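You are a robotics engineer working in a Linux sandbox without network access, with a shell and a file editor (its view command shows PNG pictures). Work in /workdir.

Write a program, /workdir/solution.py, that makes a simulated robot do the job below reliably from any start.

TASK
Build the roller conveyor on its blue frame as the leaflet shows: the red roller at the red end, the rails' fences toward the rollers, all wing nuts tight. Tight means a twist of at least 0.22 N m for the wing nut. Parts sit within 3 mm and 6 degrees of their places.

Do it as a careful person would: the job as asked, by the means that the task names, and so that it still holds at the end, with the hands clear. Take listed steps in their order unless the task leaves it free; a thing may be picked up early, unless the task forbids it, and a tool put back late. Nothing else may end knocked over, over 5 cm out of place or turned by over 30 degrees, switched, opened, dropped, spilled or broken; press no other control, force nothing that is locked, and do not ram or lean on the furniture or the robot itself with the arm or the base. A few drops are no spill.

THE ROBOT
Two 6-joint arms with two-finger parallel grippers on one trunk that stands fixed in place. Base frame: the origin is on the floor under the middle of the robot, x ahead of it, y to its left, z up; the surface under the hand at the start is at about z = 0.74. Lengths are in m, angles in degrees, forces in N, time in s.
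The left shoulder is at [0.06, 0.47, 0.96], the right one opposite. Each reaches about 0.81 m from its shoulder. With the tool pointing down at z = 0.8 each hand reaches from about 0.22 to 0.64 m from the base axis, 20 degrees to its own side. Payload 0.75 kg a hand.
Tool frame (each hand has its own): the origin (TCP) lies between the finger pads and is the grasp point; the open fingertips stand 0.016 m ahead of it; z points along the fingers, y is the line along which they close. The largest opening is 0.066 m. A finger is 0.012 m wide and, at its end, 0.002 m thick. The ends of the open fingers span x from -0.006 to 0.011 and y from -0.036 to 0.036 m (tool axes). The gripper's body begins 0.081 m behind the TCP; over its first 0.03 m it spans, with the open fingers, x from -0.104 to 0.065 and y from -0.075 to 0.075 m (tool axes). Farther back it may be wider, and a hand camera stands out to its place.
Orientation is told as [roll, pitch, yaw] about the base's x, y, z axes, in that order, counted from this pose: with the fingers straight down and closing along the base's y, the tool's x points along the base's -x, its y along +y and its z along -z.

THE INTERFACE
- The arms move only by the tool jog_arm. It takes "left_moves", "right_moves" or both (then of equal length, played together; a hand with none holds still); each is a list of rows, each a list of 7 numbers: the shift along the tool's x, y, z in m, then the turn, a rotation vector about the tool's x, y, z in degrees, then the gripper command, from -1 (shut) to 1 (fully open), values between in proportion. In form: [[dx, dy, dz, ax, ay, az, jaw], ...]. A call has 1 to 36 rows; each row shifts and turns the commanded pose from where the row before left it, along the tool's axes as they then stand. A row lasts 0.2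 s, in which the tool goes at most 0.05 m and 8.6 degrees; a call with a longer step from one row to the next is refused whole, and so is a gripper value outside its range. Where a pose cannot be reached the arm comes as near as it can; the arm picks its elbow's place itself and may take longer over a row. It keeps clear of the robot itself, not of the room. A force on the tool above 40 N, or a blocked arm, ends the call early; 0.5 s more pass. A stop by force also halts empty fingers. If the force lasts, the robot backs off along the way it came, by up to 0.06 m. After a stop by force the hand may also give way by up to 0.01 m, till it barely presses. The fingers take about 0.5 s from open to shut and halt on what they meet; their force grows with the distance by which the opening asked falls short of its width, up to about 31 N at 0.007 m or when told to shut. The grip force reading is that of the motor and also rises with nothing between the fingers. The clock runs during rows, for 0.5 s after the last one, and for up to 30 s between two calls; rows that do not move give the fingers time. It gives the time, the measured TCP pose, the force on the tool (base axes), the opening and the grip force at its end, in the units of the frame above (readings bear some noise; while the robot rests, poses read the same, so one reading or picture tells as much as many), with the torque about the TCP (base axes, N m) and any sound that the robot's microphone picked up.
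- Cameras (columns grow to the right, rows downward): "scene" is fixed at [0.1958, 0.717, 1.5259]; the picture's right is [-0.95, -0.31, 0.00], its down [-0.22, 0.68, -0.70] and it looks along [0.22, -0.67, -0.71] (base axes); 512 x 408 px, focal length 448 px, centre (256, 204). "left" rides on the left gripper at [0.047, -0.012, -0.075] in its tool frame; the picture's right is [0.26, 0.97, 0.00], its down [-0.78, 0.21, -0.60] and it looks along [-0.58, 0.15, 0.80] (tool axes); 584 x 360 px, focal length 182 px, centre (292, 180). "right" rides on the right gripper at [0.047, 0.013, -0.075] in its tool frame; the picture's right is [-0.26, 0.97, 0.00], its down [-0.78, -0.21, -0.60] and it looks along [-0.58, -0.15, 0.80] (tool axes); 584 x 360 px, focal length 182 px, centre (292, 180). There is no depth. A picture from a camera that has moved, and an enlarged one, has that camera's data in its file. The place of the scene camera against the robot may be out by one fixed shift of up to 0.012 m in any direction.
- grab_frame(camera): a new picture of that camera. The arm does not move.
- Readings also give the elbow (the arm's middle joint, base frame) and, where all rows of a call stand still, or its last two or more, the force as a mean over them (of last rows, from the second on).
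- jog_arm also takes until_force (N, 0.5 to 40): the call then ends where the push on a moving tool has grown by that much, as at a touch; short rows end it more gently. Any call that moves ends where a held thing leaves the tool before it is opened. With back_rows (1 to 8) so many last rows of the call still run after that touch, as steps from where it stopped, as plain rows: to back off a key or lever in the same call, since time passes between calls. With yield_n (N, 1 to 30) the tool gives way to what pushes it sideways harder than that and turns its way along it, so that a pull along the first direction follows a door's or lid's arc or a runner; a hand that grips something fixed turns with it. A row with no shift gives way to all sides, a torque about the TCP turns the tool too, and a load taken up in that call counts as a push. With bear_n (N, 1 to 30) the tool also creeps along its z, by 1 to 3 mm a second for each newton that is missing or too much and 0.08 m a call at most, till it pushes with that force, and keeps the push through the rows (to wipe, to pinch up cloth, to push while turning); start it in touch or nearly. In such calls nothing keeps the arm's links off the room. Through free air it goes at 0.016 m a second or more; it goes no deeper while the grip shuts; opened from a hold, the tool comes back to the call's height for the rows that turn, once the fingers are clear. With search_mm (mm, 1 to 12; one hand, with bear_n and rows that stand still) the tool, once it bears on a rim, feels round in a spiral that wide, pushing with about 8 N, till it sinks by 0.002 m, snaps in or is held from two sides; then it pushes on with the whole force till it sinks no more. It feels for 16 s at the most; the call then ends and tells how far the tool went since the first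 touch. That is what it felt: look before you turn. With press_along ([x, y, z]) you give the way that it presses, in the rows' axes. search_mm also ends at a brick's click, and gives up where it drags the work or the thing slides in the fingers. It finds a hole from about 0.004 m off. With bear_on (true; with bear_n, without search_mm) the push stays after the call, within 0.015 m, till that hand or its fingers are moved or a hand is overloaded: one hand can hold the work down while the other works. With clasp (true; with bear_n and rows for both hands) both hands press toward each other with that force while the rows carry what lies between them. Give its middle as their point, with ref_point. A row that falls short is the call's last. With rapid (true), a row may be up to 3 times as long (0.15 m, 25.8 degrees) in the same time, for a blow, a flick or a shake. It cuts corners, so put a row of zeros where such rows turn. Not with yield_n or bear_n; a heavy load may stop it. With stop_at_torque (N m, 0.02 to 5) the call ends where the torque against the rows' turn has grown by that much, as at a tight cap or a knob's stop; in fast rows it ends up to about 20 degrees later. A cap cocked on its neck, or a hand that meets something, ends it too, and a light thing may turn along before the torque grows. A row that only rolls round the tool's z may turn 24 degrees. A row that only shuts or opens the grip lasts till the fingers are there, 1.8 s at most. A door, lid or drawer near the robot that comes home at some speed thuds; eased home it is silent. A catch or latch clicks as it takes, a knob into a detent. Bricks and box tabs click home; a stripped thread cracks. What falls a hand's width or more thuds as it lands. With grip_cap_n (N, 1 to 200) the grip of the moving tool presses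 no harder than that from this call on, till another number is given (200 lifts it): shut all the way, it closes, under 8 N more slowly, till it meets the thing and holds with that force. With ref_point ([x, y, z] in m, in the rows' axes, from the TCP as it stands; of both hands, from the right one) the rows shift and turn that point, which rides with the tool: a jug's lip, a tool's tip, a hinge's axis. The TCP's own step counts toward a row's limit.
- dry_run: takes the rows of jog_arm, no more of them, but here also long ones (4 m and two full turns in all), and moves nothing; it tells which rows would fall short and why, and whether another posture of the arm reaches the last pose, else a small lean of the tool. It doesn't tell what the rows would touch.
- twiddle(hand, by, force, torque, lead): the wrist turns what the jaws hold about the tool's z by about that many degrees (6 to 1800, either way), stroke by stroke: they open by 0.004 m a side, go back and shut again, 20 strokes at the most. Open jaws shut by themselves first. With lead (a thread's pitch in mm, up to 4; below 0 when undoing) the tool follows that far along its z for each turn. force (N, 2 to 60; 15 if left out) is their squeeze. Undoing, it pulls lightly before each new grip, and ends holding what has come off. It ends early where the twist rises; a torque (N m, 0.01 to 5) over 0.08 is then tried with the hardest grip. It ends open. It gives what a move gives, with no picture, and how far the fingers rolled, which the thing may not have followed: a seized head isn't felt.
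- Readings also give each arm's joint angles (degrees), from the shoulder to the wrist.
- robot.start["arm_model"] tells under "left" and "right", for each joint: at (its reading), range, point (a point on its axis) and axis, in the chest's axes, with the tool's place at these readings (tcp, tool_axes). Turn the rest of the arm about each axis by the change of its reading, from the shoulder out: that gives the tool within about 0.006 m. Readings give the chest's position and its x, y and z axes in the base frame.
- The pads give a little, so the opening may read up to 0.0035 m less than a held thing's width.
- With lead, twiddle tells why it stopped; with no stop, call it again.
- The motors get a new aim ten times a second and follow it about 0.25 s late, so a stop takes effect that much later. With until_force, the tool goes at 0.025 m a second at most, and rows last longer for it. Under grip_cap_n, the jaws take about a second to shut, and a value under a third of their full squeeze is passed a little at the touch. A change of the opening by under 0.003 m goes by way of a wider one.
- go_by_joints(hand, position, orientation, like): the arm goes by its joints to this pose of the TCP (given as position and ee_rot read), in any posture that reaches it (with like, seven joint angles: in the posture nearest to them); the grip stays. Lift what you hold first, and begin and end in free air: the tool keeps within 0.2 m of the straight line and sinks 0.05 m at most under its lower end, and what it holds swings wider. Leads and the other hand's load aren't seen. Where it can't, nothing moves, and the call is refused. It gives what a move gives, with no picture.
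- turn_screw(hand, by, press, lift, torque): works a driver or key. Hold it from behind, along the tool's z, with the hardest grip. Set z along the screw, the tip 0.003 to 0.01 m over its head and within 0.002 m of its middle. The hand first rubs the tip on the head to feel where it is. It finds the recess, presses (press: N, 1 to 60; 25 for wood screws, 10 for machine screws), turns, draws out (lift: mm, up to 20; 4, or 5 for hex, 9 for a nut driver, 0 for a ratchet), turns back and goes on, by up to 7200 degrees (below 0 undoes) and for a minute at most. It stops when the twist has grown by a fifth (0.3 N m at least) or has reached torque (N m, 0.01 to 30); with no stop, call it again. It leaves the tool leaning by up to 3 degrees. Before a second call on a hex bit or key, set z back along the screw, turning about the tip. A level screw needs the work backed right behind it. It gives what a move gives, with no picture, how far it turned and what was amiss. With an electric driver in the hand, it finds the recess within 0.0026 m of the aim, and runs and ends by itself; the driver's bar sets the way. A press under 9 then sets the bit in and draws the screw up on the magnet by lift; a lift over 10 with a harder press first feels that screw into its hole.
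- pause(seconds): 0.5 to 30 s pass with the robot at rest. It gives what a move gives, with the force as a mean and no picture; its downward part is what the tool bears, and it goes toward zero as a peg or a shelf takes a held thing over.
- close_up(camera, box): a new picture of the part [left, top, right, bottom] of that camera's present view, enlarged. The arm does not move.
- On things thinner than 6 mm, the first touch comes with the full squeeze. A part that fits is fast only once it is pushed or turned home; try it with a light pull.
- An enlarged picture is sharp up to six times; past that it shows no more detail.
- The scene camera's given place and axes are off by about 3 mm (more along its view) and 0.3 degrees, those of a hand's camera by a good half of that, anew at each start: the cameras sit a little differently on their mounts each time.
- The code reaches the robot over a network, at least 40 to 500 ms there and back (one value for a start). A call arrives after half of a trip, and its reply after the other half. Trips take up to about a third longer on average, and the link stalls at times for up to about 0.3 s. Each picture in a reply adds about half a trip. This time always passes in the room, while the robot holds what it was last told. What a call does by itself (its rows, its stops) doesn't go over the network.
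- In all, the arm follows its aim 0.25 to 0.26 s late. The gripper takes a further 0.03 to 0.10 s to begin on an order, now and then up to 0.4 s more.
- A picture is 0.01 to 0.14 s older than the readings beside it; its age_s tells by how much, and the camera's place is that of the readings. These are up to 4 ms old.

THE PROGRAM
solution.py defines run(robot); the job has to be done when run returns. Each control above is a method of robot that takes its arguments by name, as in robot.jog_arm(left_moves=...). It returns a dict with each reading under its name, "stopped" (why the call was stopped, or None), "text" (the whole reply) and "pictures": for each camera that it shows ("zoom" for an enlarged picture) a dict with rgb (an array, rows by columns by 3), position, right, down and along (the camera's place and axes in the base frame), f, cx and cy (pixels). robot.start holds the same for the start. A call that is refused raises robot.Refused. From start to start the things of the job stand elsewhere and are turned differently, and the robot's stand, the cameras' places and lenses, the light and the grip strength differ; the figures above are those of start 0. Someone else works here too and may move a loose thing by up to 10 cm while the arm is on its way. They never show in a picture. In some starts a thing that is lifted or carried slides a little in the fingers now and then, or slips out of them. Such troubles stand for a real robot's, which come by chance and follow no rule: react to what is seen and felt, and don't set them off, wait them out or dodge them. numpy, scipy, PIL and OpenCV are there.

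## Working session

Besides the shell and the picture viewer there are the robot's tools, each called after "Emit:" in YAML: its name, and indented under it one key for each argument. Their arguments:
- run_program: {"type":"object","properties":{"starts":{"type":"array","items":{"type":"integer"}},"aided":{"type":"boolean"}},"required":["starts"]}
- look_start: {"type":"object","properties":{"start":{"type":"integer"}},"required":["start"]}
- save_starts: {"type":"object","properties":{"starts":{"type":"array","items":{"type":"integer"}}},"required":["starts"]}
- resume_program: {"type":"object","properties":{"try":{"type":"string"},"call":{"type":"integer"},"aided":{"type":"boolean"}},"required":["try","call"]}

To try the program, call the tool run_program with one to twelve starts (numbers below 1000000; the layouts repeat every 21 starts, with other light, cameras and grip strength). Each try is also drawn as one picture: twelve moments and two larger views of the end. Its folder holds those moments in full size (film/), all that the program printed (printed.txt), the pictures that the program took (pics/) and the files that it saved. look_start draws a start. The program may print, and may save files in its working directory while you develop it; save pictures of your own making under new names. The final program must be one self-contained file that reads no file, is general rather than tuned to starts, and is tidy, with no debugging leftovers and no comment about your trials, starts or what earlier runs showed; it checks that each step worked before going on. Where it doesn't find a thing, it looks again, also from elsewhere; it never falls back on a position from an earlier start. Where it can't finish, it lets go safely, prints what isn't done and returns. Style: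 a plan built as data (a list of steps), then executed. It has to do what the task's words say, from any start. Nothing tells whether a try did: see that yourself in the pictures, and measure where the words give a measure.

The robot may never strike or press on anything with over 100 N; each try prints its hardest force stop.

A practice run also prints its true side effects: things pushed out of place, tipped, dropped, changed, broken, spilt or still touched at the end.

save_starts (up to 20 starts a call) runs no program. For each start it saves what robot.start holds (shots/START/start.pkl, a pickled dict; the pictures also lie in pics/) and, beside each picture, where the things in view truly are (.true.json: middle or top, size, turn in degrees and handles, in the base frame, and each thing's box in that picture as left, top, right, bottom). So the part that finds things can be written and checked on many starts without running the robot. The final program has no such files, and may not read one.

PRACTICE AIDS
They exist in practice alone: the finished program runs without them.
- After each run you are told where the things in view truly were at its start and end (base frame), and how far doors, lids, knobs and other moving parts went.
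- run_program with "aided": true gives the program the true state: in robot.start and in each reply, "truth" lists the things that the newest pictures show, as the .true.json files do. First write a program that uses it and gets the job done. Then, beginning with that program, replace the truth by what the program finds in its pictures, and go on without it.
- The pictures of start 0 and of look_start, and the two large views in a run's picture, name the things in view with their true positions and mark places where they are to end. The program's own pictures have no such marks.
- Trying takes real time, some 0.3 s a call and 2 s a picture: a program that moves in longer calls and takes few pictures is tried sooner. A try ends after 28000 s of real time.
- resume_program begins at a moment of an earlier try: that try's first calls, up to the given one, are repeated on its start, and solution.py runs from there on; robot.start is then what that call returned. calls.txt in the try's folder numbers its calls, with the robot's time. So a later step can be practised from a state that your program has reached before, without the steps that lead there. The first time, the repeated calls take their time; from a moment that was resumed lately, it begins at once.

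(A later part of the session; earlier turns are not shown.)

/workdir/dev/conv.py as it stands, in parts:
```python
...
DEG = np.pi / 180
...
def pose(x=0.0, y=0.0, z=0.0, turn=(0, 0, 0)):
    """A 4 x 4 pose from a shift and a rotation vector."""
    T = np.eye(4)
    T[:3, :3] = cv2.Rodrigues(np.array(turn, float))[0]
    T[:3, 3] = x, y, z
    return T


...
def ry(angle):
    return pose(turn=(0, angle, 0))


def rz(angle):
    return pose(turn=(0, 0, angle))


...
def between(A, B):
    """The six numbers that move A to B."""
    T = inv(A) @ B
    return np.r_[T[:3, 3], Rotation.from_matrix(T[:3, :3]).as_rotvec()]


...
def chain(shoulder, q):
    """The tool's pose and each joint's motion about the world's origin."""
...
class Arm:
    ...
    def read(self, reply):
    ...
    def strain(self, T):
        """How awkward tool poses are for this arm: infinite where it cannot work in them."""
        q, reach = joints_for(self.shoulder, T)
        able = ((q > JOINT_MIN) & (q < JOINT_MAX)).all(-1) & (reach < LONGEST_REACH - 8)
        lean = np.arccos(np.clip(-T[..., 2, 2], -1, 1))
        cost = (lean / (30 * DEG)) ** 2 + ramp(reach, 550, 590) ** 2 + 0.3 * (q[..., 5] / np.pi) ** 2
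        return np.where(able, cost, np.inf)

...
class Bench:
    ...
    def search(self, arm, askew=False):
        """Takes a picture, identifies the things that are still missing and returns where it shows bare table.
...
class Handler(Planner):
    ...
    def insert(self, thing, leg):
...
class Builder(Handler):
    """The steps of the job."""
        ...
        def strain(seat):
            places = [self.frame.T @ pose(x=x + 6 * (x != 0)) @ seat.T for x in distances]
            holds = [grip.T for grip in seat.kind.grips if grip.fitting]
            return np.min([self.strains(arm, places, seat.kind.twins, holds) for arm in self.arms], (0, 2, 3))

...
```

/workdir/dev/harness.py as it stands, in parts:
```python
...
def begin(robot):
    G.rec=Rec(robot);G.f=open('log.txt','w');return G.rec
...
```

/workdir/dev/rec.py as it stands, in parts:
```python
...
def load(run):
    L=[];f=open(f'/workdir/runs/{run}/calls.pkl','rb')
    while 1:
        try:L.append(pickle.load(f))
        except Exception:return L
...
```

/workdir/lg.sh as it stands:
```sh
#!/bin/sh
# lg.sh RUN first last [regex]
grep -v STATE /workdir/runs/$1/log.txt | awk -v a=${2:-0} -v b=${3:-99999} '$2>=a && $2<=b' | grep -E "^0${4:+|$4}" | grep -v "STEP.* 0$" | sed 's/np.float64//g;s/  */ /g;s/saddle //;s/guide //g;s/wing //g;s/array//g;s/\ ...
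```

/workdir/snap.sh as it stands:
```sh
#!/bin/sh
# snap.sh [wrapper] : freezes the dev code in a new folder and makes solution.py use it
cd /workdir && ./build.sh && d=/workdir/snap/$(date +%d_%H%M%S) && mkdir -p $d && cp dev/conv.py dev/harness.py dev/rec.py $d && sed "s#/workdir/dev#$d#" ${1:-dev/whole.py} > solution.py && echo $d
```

View /tmp/m.png

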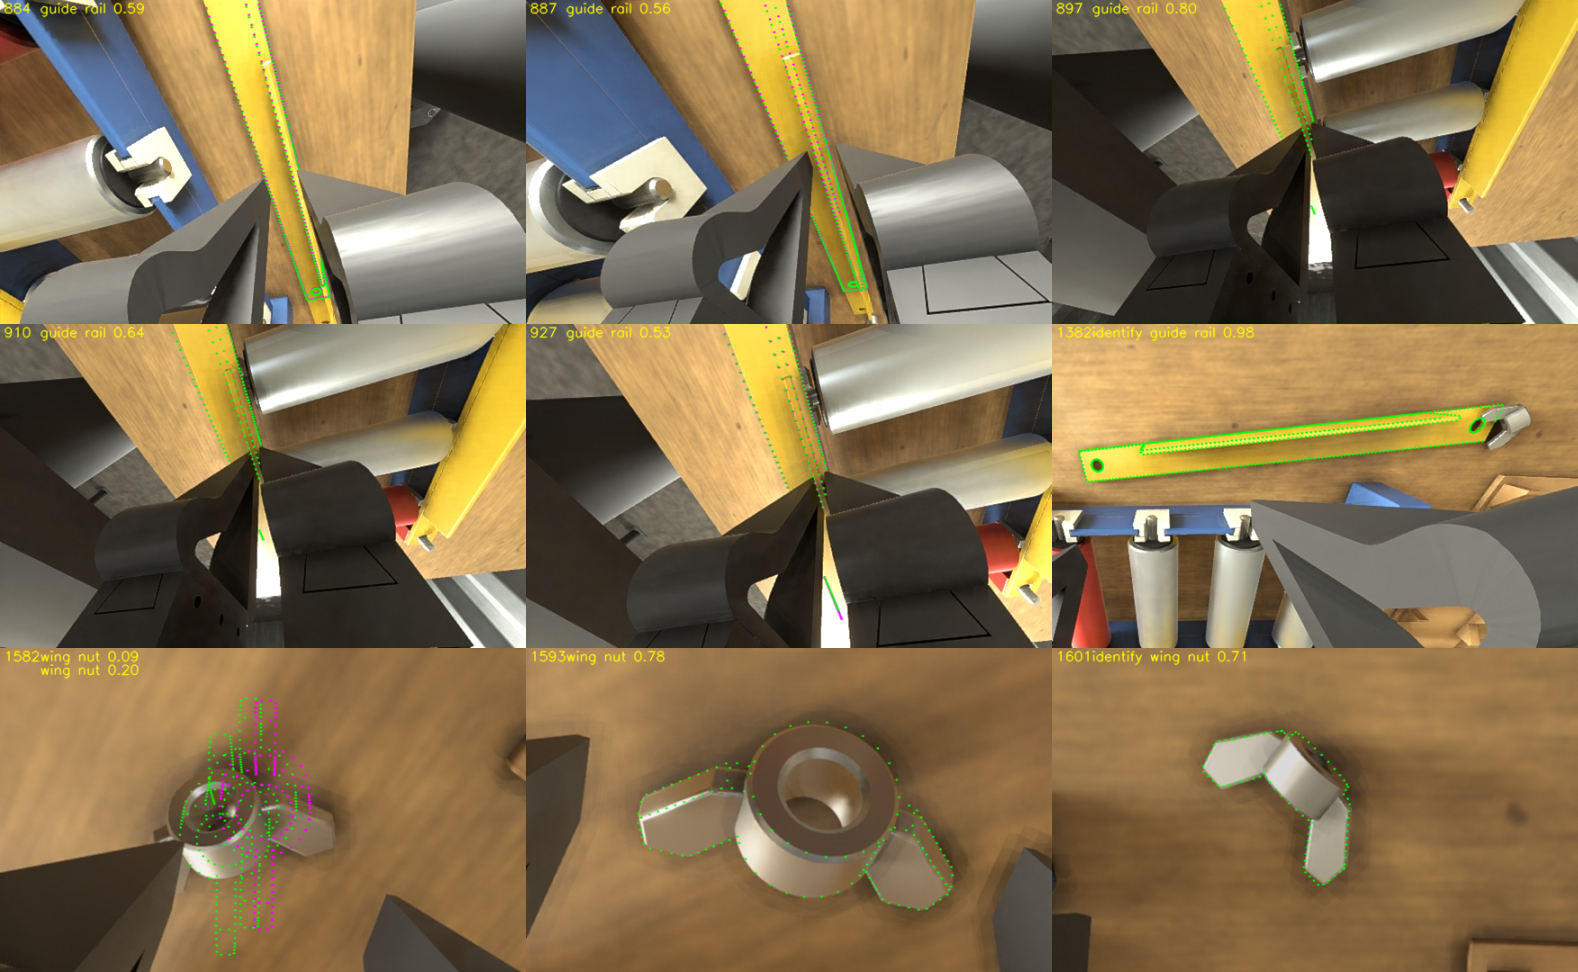

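```bash
cd /workdir && python - <<'E'
import re,glob,collections,numpy as np
R=collections.defaultdict(list)
for f in sorted(glob.glob('runs/025_*/log.txt')):
    L=open(f).read().split('\n');st=None
    for l in L:
        m=re.search(r'pick (\w+ \w+)',l)
        if m:st=[m[1],0]
        if 'gripped' in l or 'TROUBLE' in l:st=None
        m=re.search(r'^1 (\d+) .*see (\w+ \w+) q (\S+) sh (\S+) chi (\d+)',l)
        if m and st and m[2]==st[0]:R[m[2]].append((float(m[3]),float(m[4]),f[14:16],m[1]))
for k,v in R.items():
    v.sort();print(k,len(v),np.percentile([x[0] for x in v],[5,25,50]),' '.join('%.2f/%.2f(%s:%s)'%x for x in v[:24] if x[0]<.85))
E
for r in 43 53 71; do echo == $r; W=150 ./lg.sh 025_start$r | grep -v twists | grep -B6 -A4 TROUBLE; done
```

```text
guide rail 109 [0.478 0.75  0.94 ] 0.18/0.67(44:112) 0.23/0.53(44:112) 0.40/0.41(47:1375) 0.44/0.44(43:1193) 0.46/0.66(47:124) 0.47/0.43(43:1193) 0.49/0.41(60:827) 0.51/0.41(47:1375) 0.51/0.65(43:947) 0.54/0.46(60:825) 0.56/0.64(47:887) 0.57/0.62(47:995) 0.57/0.68(44:120) 0.57/0.69(43:834) 0.59/0.57(47:884) 0.59/0.65(47:1254) 0.60/0.66(47:1384) 0.61/0.69(47:1252) 0.63/0.63(43:944) 0.64/0.60(53:839) 0.65/0.64(43:1082) 0.67/0.65(43:838) 0.67/0.68(47:1125) 0.68/0.56(58:949)
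saddle bush 274 [0.803 0.89  0.92 ] 0.00/1.00(54:405) 0.00/1.00(54:405) 0.01/1.00(57:288) 0.01/1.00(57:288) 0.69/1.00(44:339) 0.69/1.00(47:370) 0.71/1.00(53:436) 0.74/1.00(71:316) 0.76/1.00(71:423) 0.77/0.87(58:453) 0.78/1.00(71:366) 0.78/1.00(71:478) 0.79/1.00(57:354) 0.79/1.00(71:264) 0.81/1.00(57:254) 0.81/1.00(59:513) 0.83/1.00(43:296) 0.83/1.00(59:344) 0.83/1.00(71:427) 0.84/1.00(54:342) 0.84/1.00(57:356) 0.84/1.00(60:376) 0.84/1.00(71:320) 0.84/1.00(71:370)
wing nut 211 [0.61 0.8  0.85] 0.00/1.00(71:897) 0.09/1.00(47:1582) 0.20/0.98(47:1582) 0.48/1.00(47:1633) 0.48/1.00(47:1656) 0.55/1.00(47:1603) 0.55/1.00(47:1605) 0.55/1.00(47:1631) 0.59/1.00(47:1645) 0.60/1.00(47:1656) 0.61/0.94(47:1643) 0.61/1.00(47:1658) 0.64/0.99(44:608) 0.66/1.00(58:694) 0.68/1.00(47:1617) 0.68/1.00(47:562) 0.69/1.00(71:778) 0.70/1.00(47:1615) 0.70/1.00(58:1290) 0.70/1.00(71:1141) 0.73/1.00(46:596) 0.73/1.00(60:609) 0.74/1.00(44:1254) 0.74/1.00(57:648)
red roller 40 [0.7485 0.87   0.905 ] 0.67/0.68(57:685) 0.72/0.64(52:604) 0.75/0.62(52:601) 0.75/0.74(57:688) 0.77/0.73(71:675) 0.78/0.72(46:750) 0.80/0.75(47:577) 0.82/0.95(47:575)
== 43
831 1430s fitted red roller [-1.36 -0.02 0.77 -0.06 0.44 -0.33]
831 1430s pick rail [268 72 -0] left cost 0.22 lean 0 w 3 to [462 68 60]
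864 1481s BLOCKED [-1.14 1.39 -10.08]
889 1514s BLOCKED [2.01 -1.8 -9.6 ]
908 1539s BLOCKED [-0.02 0.28 -9.98]
929 1566s BLOCKED [-0.6 0.66 -9.7 ]
932 1569s TROUBLE the rail has turned too far in the fingers
932 1569s STEP 15 put a rail over its studs 1
942 1589s pick rail [274 72 0] left cost 0.10 lean 5 w 3 to [462 67 60]
976 1644s BLOCKED [-0.79 0.59 -9.07]
997 1671s BLOCKED [-0.61 -0.02 -9.28]
1023 1706s BLOCKED [-0.57 0.24 -9.64]
1044 1734s BLOCKED [0.03 0.42 -9.2 ]
1066 1763s BLOCKED [-0.22 0.44 -9.26]
1067 1766s TROUBLE the rail does not go in
1067 1766s STEP 15 put a rail over its studs 2
1077 1784s pick rail [275 73 0] left cost 0.85 lean 10 w 3 to [462 68 60]
1105 1829s BLOCKED [-0.52 1.5 -11.48]
1125 1859s BLOCKED [-1.3 1.65 -8.93]
1145 1886s BLOCKED [-0.62 0.65 -9.06]
1161 1908s BLOCKED [1.65 -1.27 -10.72]
1180 1932s BLOCKED [-0.54 0.16 -9.07]
1181 1935s TROUBLE the rail does not go in
1181 1935s STEP 15 put a rail over its studs 3
1191 1954s pick rail [277 71 0] left cost 0.63 lean 5 w 3 to [462 67 60]
1193 1961s TROUBLE the rail is not where it was thought to be
1193 1961s STEP 15 put a rail over its studs 4
1200 1972s pick rail [276 30 0] left cost 0.86 lean 5 w 3 to [462 67 60]
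1228 2024s fitted rail [-0.03 -0.01 0.26 0.13 0.12 0.07]
1228 2024s pick rail [641 274 0] left cost 1.33 lean 10 w 3 to [310 70 59]
== 53
797 1163s fitted steel roller [-0.8 -0.51 0.37 -0.04 -0 -0.03]
797 1163s pick red roller [469 399 35] left cost 0.29 lean 5 w 40 to [375 -34 49]
836 1215s fitted red roller [-0.86 -0.44 1.45 -0.01 -0.12 -0.12]
836 1215s pick rail [268 191 0] left cost 0.19 lean 0 w 3 to [454 69 60]
871 1260s fitted rail [-0.17 -0.42 1.88 -0.18 -0.12 0.17]
871 1260s pick rail [265 -143 0] right cost 1.85 lean 5 w 3 to [303 74 60]
881 1279s TROUBLE the rail has slipped out
881 1279s STEP 16 put a rail over its studs 1
888 1291s pick rail [263 -141 0] right cost 1.85 lean 5 w 3 to [302 75 60]
933 1360s fitted rail [-0.04 0.1 0.5 -0.31 -0.08 -0.06]
933 1360s draw 0.00 strain [0.01] [0] []
== 71
776 1264s fitted rail [0.14 0.67 0.17 -0.35 -0.24 -0.06]
776 1264s draw 0 strain [0] [0] []
776 1264s pick nut [571 454 0] left cost 0.88 lean 0 w 16 to [529 316 64]
807 1312s started [0.03 0.2 -3.27] rose 0.26 [-6.5, 2.6, -1.8] in tool [0.92 0.18 19.82]
889 1450s tight 10 61.98
889 1450s pick nut [283 -64 -0] left cost 1.36 lean 0 w 16 to [377 317 64]
900 1472s TROUBLE the nut is not where it was thought to be
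900 1472s STEP 19 screw a nut tight at the blue end 1
906 1486s pick nut [362 -110 -0] right cost 0.83 lean 0 w 16 to [318 -12 0]
923 1527s pick nut [319 -14 -0] left cost 0.69 lean 0 w 16 to [377 316 63]
953 1582s started [-3.03 -0.59 -2.28] rose 1.23 [-4.6, 0.3, -15.6] in tool [0.86 -0.02 19.5 ]
```

```bash
cd /workdir && export OMP_NUM_THREADS=1 OPENBLAS_NUM_THREADS=1; cat dev/asm.py; python dev/asm.py 025_start60:825 025_start44:120 025_start53:839 025_start58:949 025_start47:1384 025_start43:834; python - <<'E'
import sys;sys.path.insert(0,'dev')
from rec import *
for e in load('025_start71'):
    if e[0]=='jog_arm' and e[3]['stopped'] and 'torque' not in e[3]['stopped']:print(e[1],e[3]['stopped'],e[3]['text'][:300])
E
```

```text
"""asm.py RUN:call ... : inliers of the loaded frame"""
import sys;sys.path.insert(0,'/workdir/dev')
from show import *
import re
def state_before(run,n):
    S=[(int(l.split()[1]),l.split()[4]) for l in open(f'/workdir/runs/{run}/log.txt') if ' STATE ' in l]
    c,t=[s for s in S if s[0]<=n][-1];return restore(f'/workdir/runs/{run}/state_{t}{c if t=="held" else ""}.pkl')
def assembly(b,**k):
    parts=[t for t in b.known() if t.parent is b.frame and t.kind is not NUT]
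    return Shape(FRAME.shape.solids+[apply(p.T,s) for p in parts for s in p.shape.solids],4,**k)
def inliers(p,sh,T,bl,k=1.25):
    i,pl,share=p.outline(sh,T,bl);px,nr,J=p.project(sh,T,i);off,f=p.edges(px,nr,1,2);tol=0.7+sh.rounding*p.f/apply(T,sh.points[i])[:,2]
    im=cv2.resize(p.rgb.astype(np.uint8),None,fx=k,fy=k,interpolation=cv2.INTER_CUBIC)
    for (u,v),ok,fo in zip((px+.5)*k-.5,f&(abs(off)<tol),f):cv2.circle(im,(int(u*16),int(v*16)),14,(0,255,0) if ok else (255,0,255) if fo else (0,200,255),-1,cv2.LINE_AA,4)
    return im
if __name__=='__main__':
    ims=[]
    for a in sys.argv[1:]:
        run,n=a.split(':');n=int(n);L=load(run)
        p=Picture(picture(run,[e for e in L if e[1]==n and e[0] in('grab_frame','close_up')][0]));k=[e for e in L if e[1]==n and e[0]=='fit'][-1][2]
        ims.append(inliers(p,assembly(state_before(run,n)) if k['kind']=='frame' else SHAPES[k['kind']],k['T'],[(SHAPES[s],T) for s,T in k['blockers']]))
    sheet(ims,cols=2)
1130 stopped in row 5 (right hand): the force on the tool passed its limit at 41 N (the readings are from after the stop); the commanded pose is now the measured one clock: 1848.3
left_position: [0.2421, 0.2634, 0.8288]
left_ee_rot: [-2.7, -0.7, 93.4]
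left_ft_force: [-0.1, -0.7, -0.5]
left_moment: [0.03, -0.02, -0.02]
left_opening: 0.0142
left_finger_force: 0.0
left_joint angles: [50.5, 3.2, 0.0, 136.1, -4.0, 39.6, 146.9]
left_elbow: [0.1102, 0.4116, 1.2561]
rig
```

View /tmp/m.png

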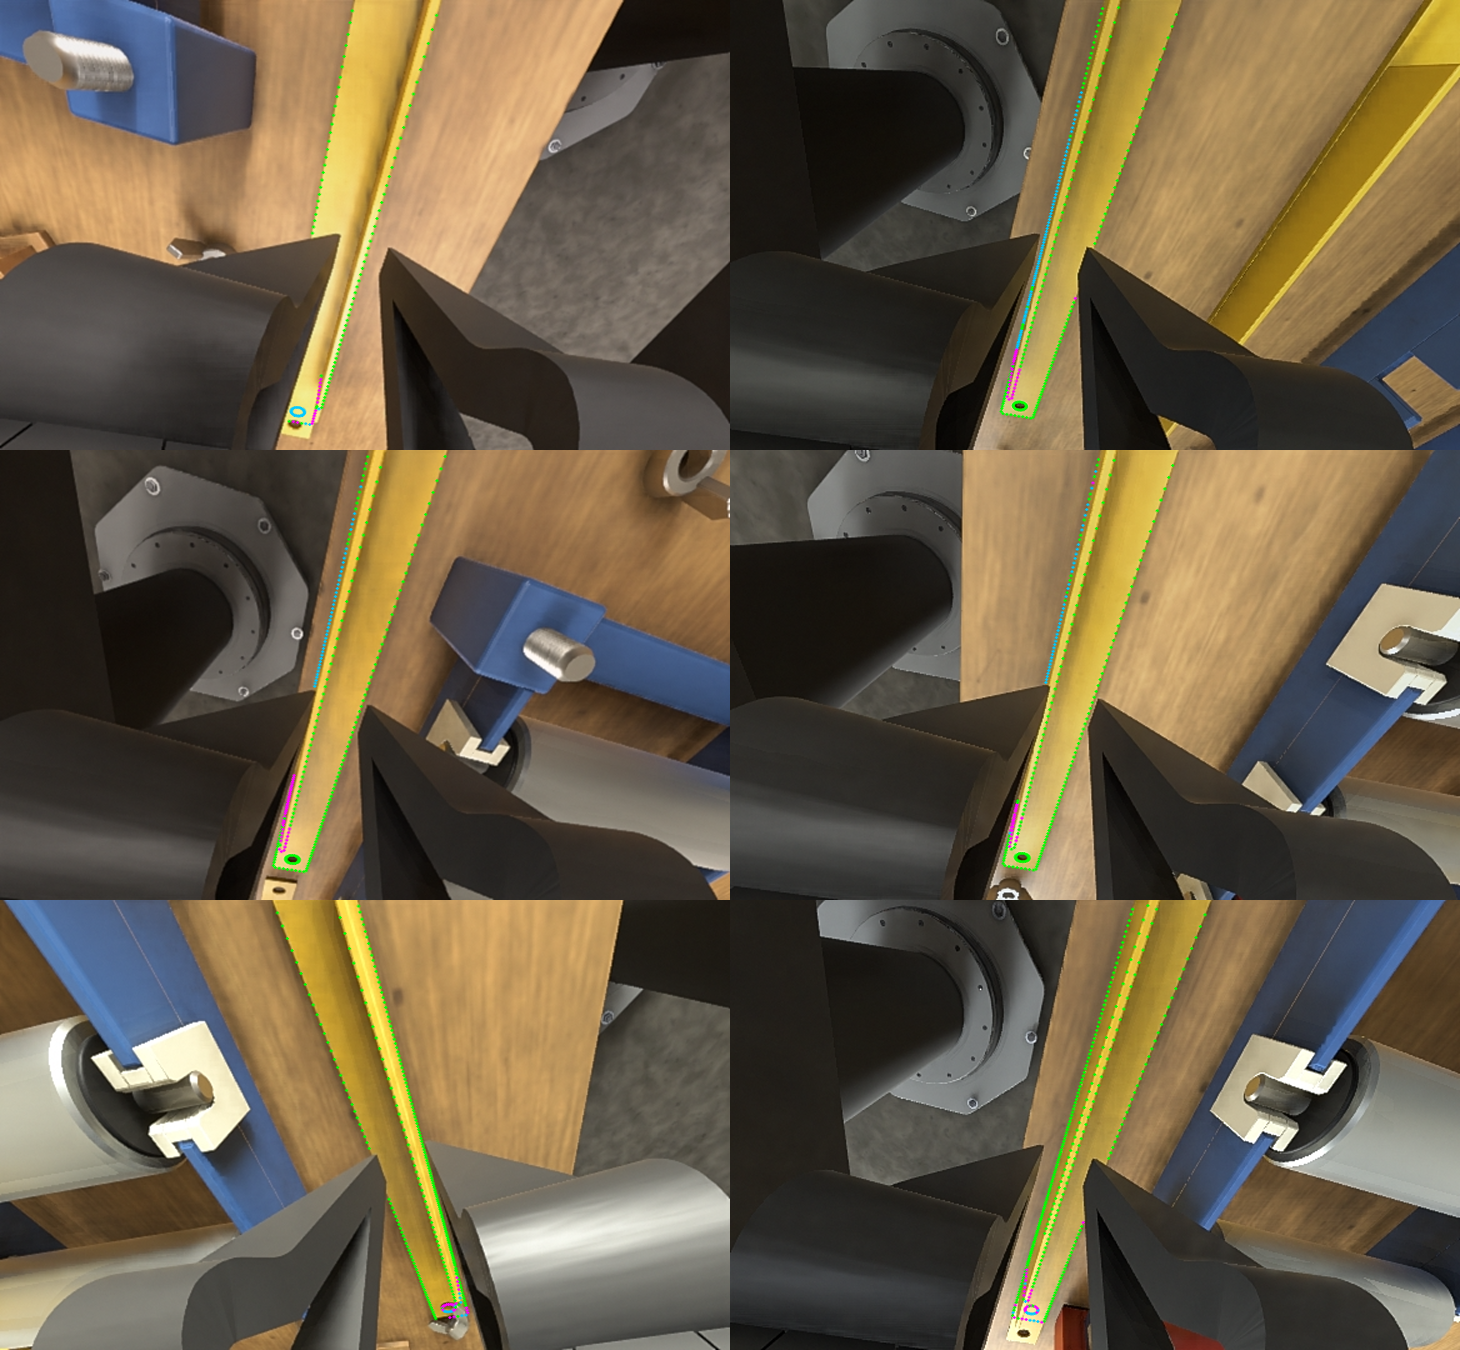

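```bash
cd /workdir && W=200 ./lg.sh 025_start71 1030 1136 "." | grep -v -E "inch|settle" | (head -22; echo ...; tail -22); python - <<'E'
import sys;sys.path.insert(0,'dev')
from rec import *
np.set_printoptions(precision=2,suppress=True,linewidth=200)
for e in load('025_start71'):
    if e[0]=='jog_arm' and 1124<=e[1]<=1134:
        h='left' if 'left_moves' in e[2] else 'right';R=np.array(e[2][h+'_moves']);r=e[3]
        print(e[1],h,len(R),R[:,:3].sum(0)*1000,R[:,3:6].sum(0),R[-1,6].round(2),r['right_position'],r['right_ee_rot'],r['right_ft_force'],r['right_opening'],r['right_joint angles'])
E
```

```text
1030 1714s tight 10 63.99
1030 1714s draw -152 strain [0.05] [0] []
1030 1714s slide -152 [((1.3628316952685726), ([0.01, -0.94, -0.34, 0 , 0.34, -0.94])), ((0.33262131145702084), ([0.01, -1 , -0 , 0.01, 0 , -1 ]))]
1032 1722s see frame q 0.77 sh 0.20 chi 0 [-0.4 -0.3 -0.1] [0.1 0 -0.1]
1034 1725s see frame q 0.64 sh 0.18 chi 1 [0.3 0.2 0.2] [0 0 0.1]
1035 1728s gripped 2.50 33.10
1037 1734s see frame q 0.84 sh 0.31 chi 3 [0.8 0.2 -0.3] [-0.1 0.3 -0 ]
1040 1737s see frame q 0.86 sh 0.24 chi 2 [0.1 0.5 0.1] [0 0.1 0 ]
1050 1749s gripped 2.30 32.90
1051 1751s slid left [0.12 0.02 0.12] [12.4 -7 -1.4] 2.50
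1052 1752s slid left [-0 -0.16 0.12] [19.7 -8.1 -5 ] 2.20
1053 1753s slid right [-0.32 0.09 0.17] [10.1 10.6 0.1] 2.30
1054 1755s slid left [-3.25 0.04 -0.13] [22.2 -7.1 -6 ] 2.20
1055 1756s slid right [-2.08 0.38 0.53] [11.3 11.2 1.1] 2.30
1056 1757s slid right [-2.84 0.39 0.6 ] [6.7 2.8 -0.9] 2.40
1057 1759s slid right [-3.66 0.51 0.7 ] [15.9 15.6 -1.9] 2.60
1058 1760s slid left [-10.76 -0.31 -0.24] [18.5 -4 0.3] 2.20
1059 1762s slid right [-6.55 0.41 0.93] [6.4 -1.9 -4.1] 2.60
1060 1763s slid right [-8.03 0.37 0.74] [18.6 14.4 0 ] 2.60
1061 1764s slid right [-8.54 0.67 0.83] [8.9 -1.3 -1 ] 2.80
1062 1766s slid right [-11.88 0.22 0.88] [19.9 14.1 -0.9] 2.80
1063 1767s slid left [-18.26 -0.78 0.1 ] [18.7 -3.6 -2.5] 2.30
...
1110 1828s slid right [-143.82 2.27 1.83] [14.5 -0.4 3.6] 3.20
1111 1829s slid right [-144.02 2.27 1.83] [14.3 -0.8 3.5] 3.20
1112 1830s slid left [-149.3 -0.5 -0.13] [17.2 2.2 -0.3] 2.40
1113 1831s slid right [-147.42 2.43 1.65] [12.5 -2.5 3.5] 3.20
1114 1832s slid right [-147.53 2.44 1.65] [12.9 -2.4 4.7] 3.20
1115 1833s slid right [-147.72 2.44 1.65] [13.5 -2.4 4.4] 3.20
1116 1834s slid right [-147.82 2.44 1.65] [12.3 -2.4 3.6] 3.20
1117 1835s slid right [-148.02 2.33 1.65] [13 -2.5 4 ] 3.20
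1118 1836s slid right [-148.12 2.33 1.65] [13.2 -1.7 3.3] 3.20
1119 1837s slid right [-148.21 2.3 1.65] [12.2 -2.9 4.1] 3.20
1120 1838s slid right [-148.41 2.3 1.65] [12.9 -2.5 4.1] 3.20
1121 1838s slid right [-148.5 2.3 1.65] [11.7 -3 3.1] 3.20
1122 1840s slid right [-148.51 2.4 1.86] [12.6 -3.1 3.1] 3.20
1123 1840s slid right [-148.61 2.4 1.86] [13.6 -3.5 4.3] 3.20
1124 1841s slid right [-148.71 2.4 1.86] [12.4 -4.3 3 ] 3.20
1125 1842s slid right [-148.81 2.4 1.86] [12.7 -3.8 3.4] 3.20
1126 1843s slid right [-148.9 2.4 1.85] [13.3 -3.7 4.1] 3.20
1127 1844s slid right [-149 2.4 1.85] [12.6 -3.5 3.7] 3.20
1128 1845s slid right [-149.1 2.5 1.75] [12.5 -3.9 3.8] 3.00
1136 1862s see frame q 0.77 sh 0.49 chi 12 [2.9 13.4 1.2] [0 0.1 -1.1]
1136 1862s frame at [306.9 183.01 0.22 0.06 -0.2 -0.72]
1136 1862s pick nut [492 -135 -0] right cost 0.87 lean 0 w 16 to [300 -12 0]
1124 right 3 [ 4.66  4.31 -1.5 ] [ 0. -0. -0.] -1.0 [0.2401, 0.0828, 0.8343] [-3.4, -21.4, 86.6] [12.4, -4.3, 3.0] 0.0032 [71.2, 40.0, 0.0, 76.0, 3.4, 42.5, -16.9]
1125 right 3 [ 5.08  4.2  -1.17] [0. 0. 0.] -1.0 [0.24, 0.0828, 0.8343] [-3.4, -21.4, 86.6] [12.7, -3.8, 3.4] 0.0032 [71.2, 40.0, 0.0, 76.0, 3.4, 42.5, -16.9]
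1126 right 3 [ 4.87  4.11 -1.24] [-0.  0. -0.] -1.0 [0.2399, 0.0828, 0.8343] [-3.4, -21.4, 86.6] [13.3, -3.7, 4.1] 0.0032 [71.2, 40.0, 0.0, 76.0, 3.4, 42.5, -16.9]
1127 right 3 [ 4.75  4.01 -1.45] [ 0.  0. -0.] -1.0 [0.2398, 0.0828, 0.8343] [-3.4, -21.4, 86.6] [12.6, -3.5, 3.7] 0.0032 [71.2, 40.0, 0.0, 76.0, 3.4, 42.5, -16.9]
1128 right 3 [ 4.73  3.92 -1.29] [-0.  0. -0.] -1.0 [0.2397, 0.0829, 0.8342] [-3.4, -21.4, 86.6] [12.5, -3.9, 3.8] 0.003 [71.2, 40.0, 0.0, 76.0, 3.4, 42.5, -16.9]
1129 left 3 [ -5.3  -21.37  -1.11] [ 0.  0. -0.] -0.56 [0.2391, 0.083, 0.8341] [-3.4, -21.4, 86.7] [12.9, -3.9, 2.8] 0.003 [71.3, 40.0, 0.0, 76.1, 3.4, 42.5, -16.8]
1130 right 9 [ -92.08 -189.72   21.  ] [ 3.68 -0.42  2.46] -1.0 [0.2403, 0.1148, 0.8279] [-1.9, -19.2, 87.7] [8.4, 28.7, 0.9] 0.0027 [71.7, 48.2, 0.0, 61.0, 4.3, 51.8, -17.8]
1131 right 3 [ 28.05  -1.23 -16.41] [ 1.88 -2.15  1.13] -0.55 [0.2386, 0.0724, 0.8283] [-3.1, -19.1, 86.8] [3.8, 11.3, -2.3] 0.0152 [71.0, 39.8, 0.0, 77.1, 3.0, 43.9, -17.1]
1132 left 7 [  0.32  -7.35 -65.66] [ 1.53  1.   -0.05] -0.56 [0.2387, 0.0721, 0.8285] [-3.1, -19.1, 86.7] [3.9, 10.2, -1.7] 0.0152 [71.0, 39.7, 0.0, 77.2, 3.0, 43.9, -17.1]
1133 right 7 [-14.7   -3.91 -62.67] [-0.1   1.26 -0.27] -0.55 [0.2369, 0.0623, 0.8866] [-2.9, -17.0, 87.1] [-0.1, 0.4, -3.8] 0.0152 [70.9, 34.3, 0.0, 74.6, 2.3, 54.0, -16.8]
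1134 left 16 [-191.03   66.93 -157.38] [-2.08 -1.17 78.92] -0.56 [0.2375, 0.0627, 0.8884] [-3.0, -17.2, 87.1] [-0.1, 1.5, -3.4] 0.0152 [70.9, 34.2, 0.0, 74.5, 2.3, 54.0, -16.8]
```

```bash
cd /workdir; python - <<'E'
import sys;sys.path.insert(0,'dev')
from rec import *
np.set_printoptions(precision=2,suppress=True,linewidth=200)
for e in load('025_start71'):
    if e[0]=='jog_arm' and 1085<=e[1]<=1116:
        h='left' if 'left_moves' in e[2] else 'right';R=np.array(e[2][h+'_moves']);r=e[3]
        print(e[1],h,R[:,:3].sum(0)*1000,r['right_position'],r['right_ft_force'],r['right_elbow'],r['left_position'][:2])
    if e[1]==1124 and e[0]=='jog_arm':print(e[3]['text'])
E
```

```text
1085 right [ 1.22  6.97 -0.2 ] [0.3099, 0.0822, 0.8337] [18.2, 4.9, 0.2] [0.1706, -0.2395, 1.1304] [0.3111, 0.2632]
1086 left [-1.09  6.95 -0.27] [0.3067, 0.0822, 0.8339] [16.5, 1.0, 2.1] [0.1701, -0.2395, 1.1313] [0.3076, 0.263]
1087 right [1.37 6.98 0.26] [0.3043, 0.082, 0.8338] [18.5, 6.1, 1.4] [0.1685, -0.2403, 1.1327] [0.3057, 0.2627]
1088 left [-1.67  6.89 -0.94] [0.2998, 0.0823, 0.8337] [16.4, 1.4, 3.9] [0.1691, -0.2414, 1.13] [0.2982, 0.263]
1089 right [0.74 6.99 0.17] [0.2972, 0.082, 0.8341] [19.5, 4.9, 1.4] [0.1637, -0.2391, 1.1308] [0.2969, 0.2626]
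1090 right [1.24 6.98 0.35] [0.2945, 0.0821, 0.8339] [19.6, 5.0, 2.5] [0.1595, -0.2442, 1.1379] [0.2953, 0.2627]
1091 left [-0.81  6.96 -0.25] [0.2894, 0.0821, 0.8338] [16.0, 0.8, 3.0] [0.1612, -0.2414, 1.1364] [0.29, 0.2624]
1092 right [ 1.15  6.97 -0.26] [0.2861, 0.0818, 0.8342] [19.8, 6.0, 2.0] [0.1581, -0.2434, 1.1378] [0.2878, 0.2623]
1093 left [-1.76  6.9  -0.36] [0.2804, 0.0821, 0.834] [16.0, 1.4, 3.2] [0.1571, -0.2401, 1.1424] [0.2824, 0.2621]
1094 right [0.79 6.99 0.44] [0.279, 0.0819, 0.8342] [17.5, 3.2, 3.1] [0.1554, -0.2425, 1.1391] [0.2814, 0.2621]
1095 left [-1.23  6.94 -0.26] [0.2731, 0.0826, 0.834] [15.0, -0.4, 4.6] [0.1527, -0.2412, 1.1409] [0.2746, 0.2627]
1096 right [ 1.63  6.96 -0.26] [0.2708, 0.0824, 0.834] [17.3, 4.1, 3.6] [0.1515, -0.2443, 1.1421] [0.2731, 0.2627]
1097 left [-0.44  7.    0.18] [0.2671, 0.0826, 0.834] [16.6, 2.0, 4.1] [0.1479, -0.245, 1.1468] [0.2689, 0.2623]
1098 right [ 1.76  6.95 -0.68] [0.2641, 0.0825, 0.8342] [20.0, 6.0, 2.0] [0.1469, -0.2451, 1.1483] [0.267, 0.262]
1099 left [-1.27  6.95  0.18] [0.2581, 0.0825, 0.8343] [15.6, 1.2, 5.2] [0.1422, -0.243, 1.146] [0.2606, 0.262]
1100 right [1.56 6.97 0.25] [0.2557, 0.0823, 0.8343] [18.2, 6.9, 3.5] [0.1418, -0.2466, 1.1507] [0.2588, 0.262]
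1101 left [-0.91  6.96 -0.18] [0.2509, 0.0822, 0.8342] [15.6, 2.3, 3.9] [0.1433, -0.245, 1.1513] [0.254, 0.2617]
1102 right [0.99 6.98 0.06] [0.2507, 0.0822, 0.8343] [17.7, 5.0, 4.2] [0.1401, -0.2444, 1.1515] [0.2539, 0.2617]
1103 left [-1.14  6.94 -0.36] [0.2462, 0.0824, 0.8342] [15.7, 1.6, 4.8] [0.1388, -0.2426, 1.1521] [0.2469, 0.2618]
1104 right [ 1.44  6.97 -0.33] [0.2461, 0.0824, 0.8342] [15.9, 1.2, 4.6] [0.1388, -0.2426, 1.1521] [0.2468, 0.2618]
1105 right [ 2.74  6.93 -1.05] [0.246, 0.0824, 0.8342] [15.3, 1.1, 3.9] [0.1388, -0.2426, 1.1521] [0.2468, 0.2618]
1106 right [ 2.86  6.93 -0.83] [0.2459, 0.0824, 0.8342] [15.7, 0.2, 4.1] [0.1388, -0.2426, 1.1521] [0.2467, 0.2618]
1107 right [ 3.14  6.92 -1.01] [0.2457, 0.0824, 0.8342] [15.7, 1.5, 3.5] [0.1388, -0.2426, 1.1521] [0.2466, 0.2618]
1108 right [ 2.79  6.93 -0.65] [0.2453, 0.0826, 0.8343] [15.0, 0.1, 4.5] [0.1388, -0.2426, 1.1521] [0.2466, 0.2618]
1109 right [ 3.34  6.91 -1.13] [0.2451, 0.0826, 0.8343] [14.3, 0.8, 4.1] [0.1388, -0.2426, 1.1521] [0.2465, 0.2618]
1110 right [ 3.17  6.92 -0.91] [0.245, 0.0826, 0.8343] [14.5, -0.4, 3.6] [0.1388, -0.2426, 1.1521] [0.2464, 0.2618]
1111 right [ 3.62  6.91 -0.9 ] [0.2448, 0.0826, 0.8343] [14.3, -0.8, 3.5] [0.1388, -0.2426, 1.1521] [0.2463, 0.262]
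1112 left [-0.28  6.98 -0.57] [0.2415, 0.0828, 0.8341] [12.8, -3.2, 4.9] [0.1381, -0.2445, 1.1491] [0.2414, 0.2619]
1113 right [ 3.76  6.91 -0.92] [0.2414, 0.0828, 0.8341] [12.5, -2.5, 3.5] [0.1381, -0.2445, 1.1491] [0.2414, 0.2619]
1114 right [ 4.4   5.51 -1.34] [0.2413, 0.0828, 0.8341] [12.9, -2.4, 4.7] [0.1381, -0.2445, 1.1491] [0.2412, 0.2619]
1115 right [ 4.22  5.39 -1.72] [0.2411, 0.0828, 0.8341] [13.5, -2.4, 4.4] [0.1399, -0.244, 1.1494] [0.2411, 0.2619]
1116 right [ 4.26  5.2  -1.61] [0.241, 0.0828, 0.8341] [12.3, -2.4, 3.6] [0.1399, -0.244, 1.1494] [0.2409, 0.2619]
clock: 1841.4
left_position: [0.2402, 0.2618, 0.8283]
left_ee_rot: [-4.1, -0.7, 94.5]
left_ft_force: [15.1, 3.4, 0.1]
left_moment: [-0.05, 0.0, -0.14]
left_opening: 0.0024
left_finger_force: 32.8
left_joint angles: [51.9, 3.0, 0.0, 136.8, -6.0, 38.6, 151.0]
left_elbow: [0.1053, 0.4111, 1.256]
right_position: [0.2401, 0.0828, 0.8343]
right_ee_rot: [-3.4, -21.4, 86.6]
right_ft_force: [12.4, -4.3, 3.0]
right_moment: [-0.04, 0.01, 0.5]
right_opening: 0.0032
right_finger_force: 33.3
right_joint angles: [71.2, 40.0, 0.0, 76.0, 3.4, 42.5, -16.9]
right_elbow: [0.1399, -0.244, 1.1494]
right hand out of reach, approached as far as the arm can: row 1 (row 1: the arm would meet the robot's body; short by 0.003 m and 0.0 degrees)
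right joints allow a turn about the tool's z of: [0.0, -160.0]
chest position: [0.0004, -0.0001, 0.9601]
chest axes: [[1.0, 0.0, -0.0005], [0.0, 1.0, 0.0], [0.0005, 0.0, 1.0]]
```

```bash
cd /workdir && python - <<'E'
import sys,glob,re,collections;sys.path.insert(0,'dev')
from rec import *
C=collections.Counter()
for d in sorted(glob.glob('runs/02[245]_*')):
    run=d[5:];last=-99
    for e in load(run):
        if e[0]=='jog_arm':
            for l in e[3]['text'].split('\n'):
                if not re.match(r'(left|right)_|clock|chest|(left|right) joints allow',l):
                    C[re.sub(r'[-\d.]+','#',l)[:130]]+=1
                    if 'out of reach' in l:
                        h=l.split()[0]
                        if e[1]>last+5:print(run,e[1],h,e[3][h+'_position'],e[3][h+'_ee_rot'],l[l.index('can:'):][:150])
                        last=e[1]
for k,v in C.most_common(30):print(v,k)
print(e[3].keys() if e[3] else '')
E
sed -n 140,223p src/a_geometry.py
```

```text
022_start13 572 right [0.3321, 0.1433, 0.7872] [-2.0, -37.3, 20.6] can: row 1 (row 1: joint 2 at its end (1 is at the shoulder); short by 0.008 m and 1.0 degrees)
024_start23 434 right [0.6454, -0.0495, 0.7749] [-3.3, -58.6, 67.4] can: row 4 (row 4: joint 2 at its end (1 is at the shoulder); short by 0.004 m and 0.0 degrees)
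025_start71 1102 right [0.2507, 0.0822, 0.8343] [-3.6, -21.8, 85.9] can: row 2 (row 2: the arm would meet the robot's body; short by 0.004 m and 0.0 degrees)
1206 stops so far: #, the hardest at # N
604 stops so far: #
67 stopped in row # (left hand): the torque grew by the amount asked; the commanded pose is now the measured one
62 stopped in row # (right hand): the torque grew by the amount asked; the commanded pose is now the measured one
25 right hand out of reach, approached as far as the arm can: row # (row #: the arm would meet the robot's body; short by # m and # d
4 right hand out of reach, approached as far as the arm can: row # (row #: joint # at its end (# is at the shoulder); short by # m a
4 stopped in row # (right hand): the arm was blocked; the commanded pose is now the measured one
4 stopped in row # (right hand): the force on the tool passed its limit at # N (the readings are from after the stop); the commanded
3 stopped in row # (left hand): the force on the tool passed its limit at # N (the readings are from after the stop); the commanded 
3 stopped in row # (left hand): the arm was blocked; the commanded pose is now the measured one
dict_keys(['stopped', 'text', 'clock', 'left_position', 'left_ee_rot', 'left_ft_force', 'left_moment', 'left_opening', 'left_finger_force', 'left_joint angles', 'left_elbow', 'right_position', 'right_ee_rot', 'right_ft_force', 'right_moment', 'right_opening', 'right_finger_force', 'right_joint angles', 'right_elbow', "left joints allow a turn about the tool's z of", 'chest position', 'chest axes', 'stops so far', 'pictures'])
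        return hidden


BOTH = (-1, 1)
NOTCH_X, NOTCH_YS = 69.9, (-105, -35, 35, 105)
STUD_X, STUD_Y, STUD_TOP = 76.0, 148.0, 77.5
FRAME_TOP, RAIL_THICKNESS = 60.0, 3.0
FRAME_HALF_X, FRAME_HALF_Y = 88.0, 160.0


def box(xs, ys, zs):
    return list(product(xs, ys, zs))


def about(middle, half):
    return middle - half, middle + half


def ring(radius, z, count=24, x=0, y=0):
    return [(x + radius * np.cos(a), y + radius * np.sin(a), z) for a in np.arange(count) * 2 * np.pi / count]


def frame_shape():
    """x runs across the conveyor and y along it, with the red end at -y."""
    solids = [box(about(0, STUD_X), about(end * 147.9, 9.9), (7.7, 27.5)) for end in BOTH]
    for side, end in product(BOTH, BOTH):
        x, y = side * 75.8, end * 147.9
        solids.append(box(about(x, 11.65), about(y, 11.35), (2, FRAME_TOP - 0.15)))
        stud = (16, side * STUD_X, end * STUD_Y)
        solids.append(ring(4, 58, *stud) + ring(4, STUD_TOP - 1, *stud) + ring(3.2, STUD_TOP, *stud))
    cuts = [-137] + [y for notch in NOTCH_YS for y in about(notch, 9.4)] + [137]
    for x in about(0, NOTCH_X):
        solids.append(box(about(x, 2.5), about(0, 137), (12.5, 36)))
        for a, b in zip(cuts[::2], cuts[1::2]):
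            solids.append(box(about(x, 2.5), (a, b), (35, 58)) + box(about(x, 1.8), (a + 0.7, b - 0.7), [FRAME_TOP]))
    return Shape(solids, 3)


def bush_shape():
    """x runs along the side plate that it sits on, y along the axle."""
    solids = []
    for ys, half, z0 in (((-7, -3.15), 12.85, 0), ((3.15, 7), 12.85, 0), ((-3.5, 3.5), 8.9, 4)):
        solids.append(box(about(0, half), ys, (z0, 13.25)))
        prong = ((4.45, z0), (half, z0), (half, 27.3), (5.55, 27.3), (4.45, 25.4))
        solids += [[(side * x, y, z) for x, z in prong for y in ys] for side in BOTH]
    for side, start in product(BOTH, (0, 30, 60)):
        arc = [(4.45 * np.sin(a * DEG), 17.7 - 4.45 * np.cos(a * DEG)) for a in (start, start + 30)]
        solids.append([(side * x, y, z) for x, z in arc + [(5.5, 12.3)] for y in about(0, 7)])
    return Shape(solids, 1.5)


def roller_shape():
    """The axle runs along x."""
    tube, discs, axle = [(20, 57.7, 40), (18.8, 58.9, 40)], [(15.7, 60.1, 32)], [(4, 77.4, 16)]
    return Shape([[(end * z, x, y) for rim in rims for x, y, z in ring(*rim) for end in BOTH] for rims in (tube, discs, axle)], 3)


def rail_shape():
    """x runs along the rail, and the fence stands at +y."""
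    solids = [box(about(0, 160), about(0, 11.85), (0, RAIL_THICKNESS)), box(about(0, 107.4), (9.25, 11.85), (0, 29.8))]
    return Shape(solids, 3, [ring(4.7, RAIL_THICKNESS, x=x) for x in about(0, STUD_Y)])


def nut_shape():
    """The wings stand out along x."""
    wing = ((6.4, 1.9), (10.3, 1.9), (19.2, 13.4), (18, 20), (12.7, 20), (6.4, 10.2))
    solids = [[(side * x, y, z) for x, z in wing for y in about(0, 1.55)] for side in BOTH]
    return Shape(solids + [ring(8.1, 0) + ring(8, 10.6)], 1.5, [ring(5, 10.6)], rounding=0.2)


def finger_shape(side):
    """One finger in tool axes, with the gripper shut."""
    def slab(outline):
        return [(x, side * (0.07 + 0.1 * (16.6 - z) + out), z) for x, z, thick in outline for out in (0, thick)]
    waist = [(19.7, -40, 21.1), (-21.7, -40, 21.1)]
    knuckle = [(x, z, 19) for x, z, _ in ring(7.9, 0, 16, 23, -53.4)]
    return Shape([slab(waist + [(8.63, 16.6, 1.1), (-1.74, 16.6, 1.1)]),
                  slab(waist + knuckle + [(-27.3, -56, 21.1), (-27.3, -68, 21.1)])], 2, exact_above=-36)


FINGERS = [finger_shape(side) for side in BOTH]
FINGERTIP = np.array([3.45, 0, 16.6])
PALM = Shape([box((-104, 65), about(0, 75), (-130, -81)), box((35, 65), about(0, 32), (-90, -61))], 15)
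```

```bash
cd /workdir && cat > /tmp/probe.py <<'E'
import os;os.environ['OMP_NUM_THREADS']=os.environ['OPENBLAS_NUM_THREADS']='1'
import sys;sys.path.insert(0,'/workdir/dev')
from harness import *
import re
def run(robot):
    b=Builder(begin(robot));out=[];rng=np.random.default_rng(0)
    while len(out)<150:
        arm=b.arms[len(out)%2]
        y=rng.uniform(-130,300)*arm.side;z=rng.choice([20,90,150]);yaw=rng.choice([0,90,180,270,rng.uniform(0,360)]);tilt=rng.choice([0,0,20,-20,35,-35])
        Ts=[pose(x,y,z)@rz(yaw*DEG)@ry(np.pi+tilt*DEG) for x in np.arange(340,130,-6)]
        if not np.isfinite(arm.strain(np.array(Ts[:24]))).all():continue
        at=chain(arm.shoulder,arm.aim)[0]
        rows=[(between(A,B)/[1000,1000,1000,DEG,DEG,DEG]).tolist()+[-0.5] for A,B in zip([at]+Ts,Ts)]
        try:t=robot.dry_run(**{arm.name+'_moves':rows})['text']
        except robot.Refused as e:t='REFUSED '+str(e)
        out.append((arm.name,y,z,yaw,tilt,Ts,t))
    pickle.dump(out,open('probe.pkl','wb'))
    print(out[0][-1][:600]);print(robot.start['truth'][-1])
E
./snap.sh /tmp/probe.py
```

```text
/workdir/snap/23_005950
```

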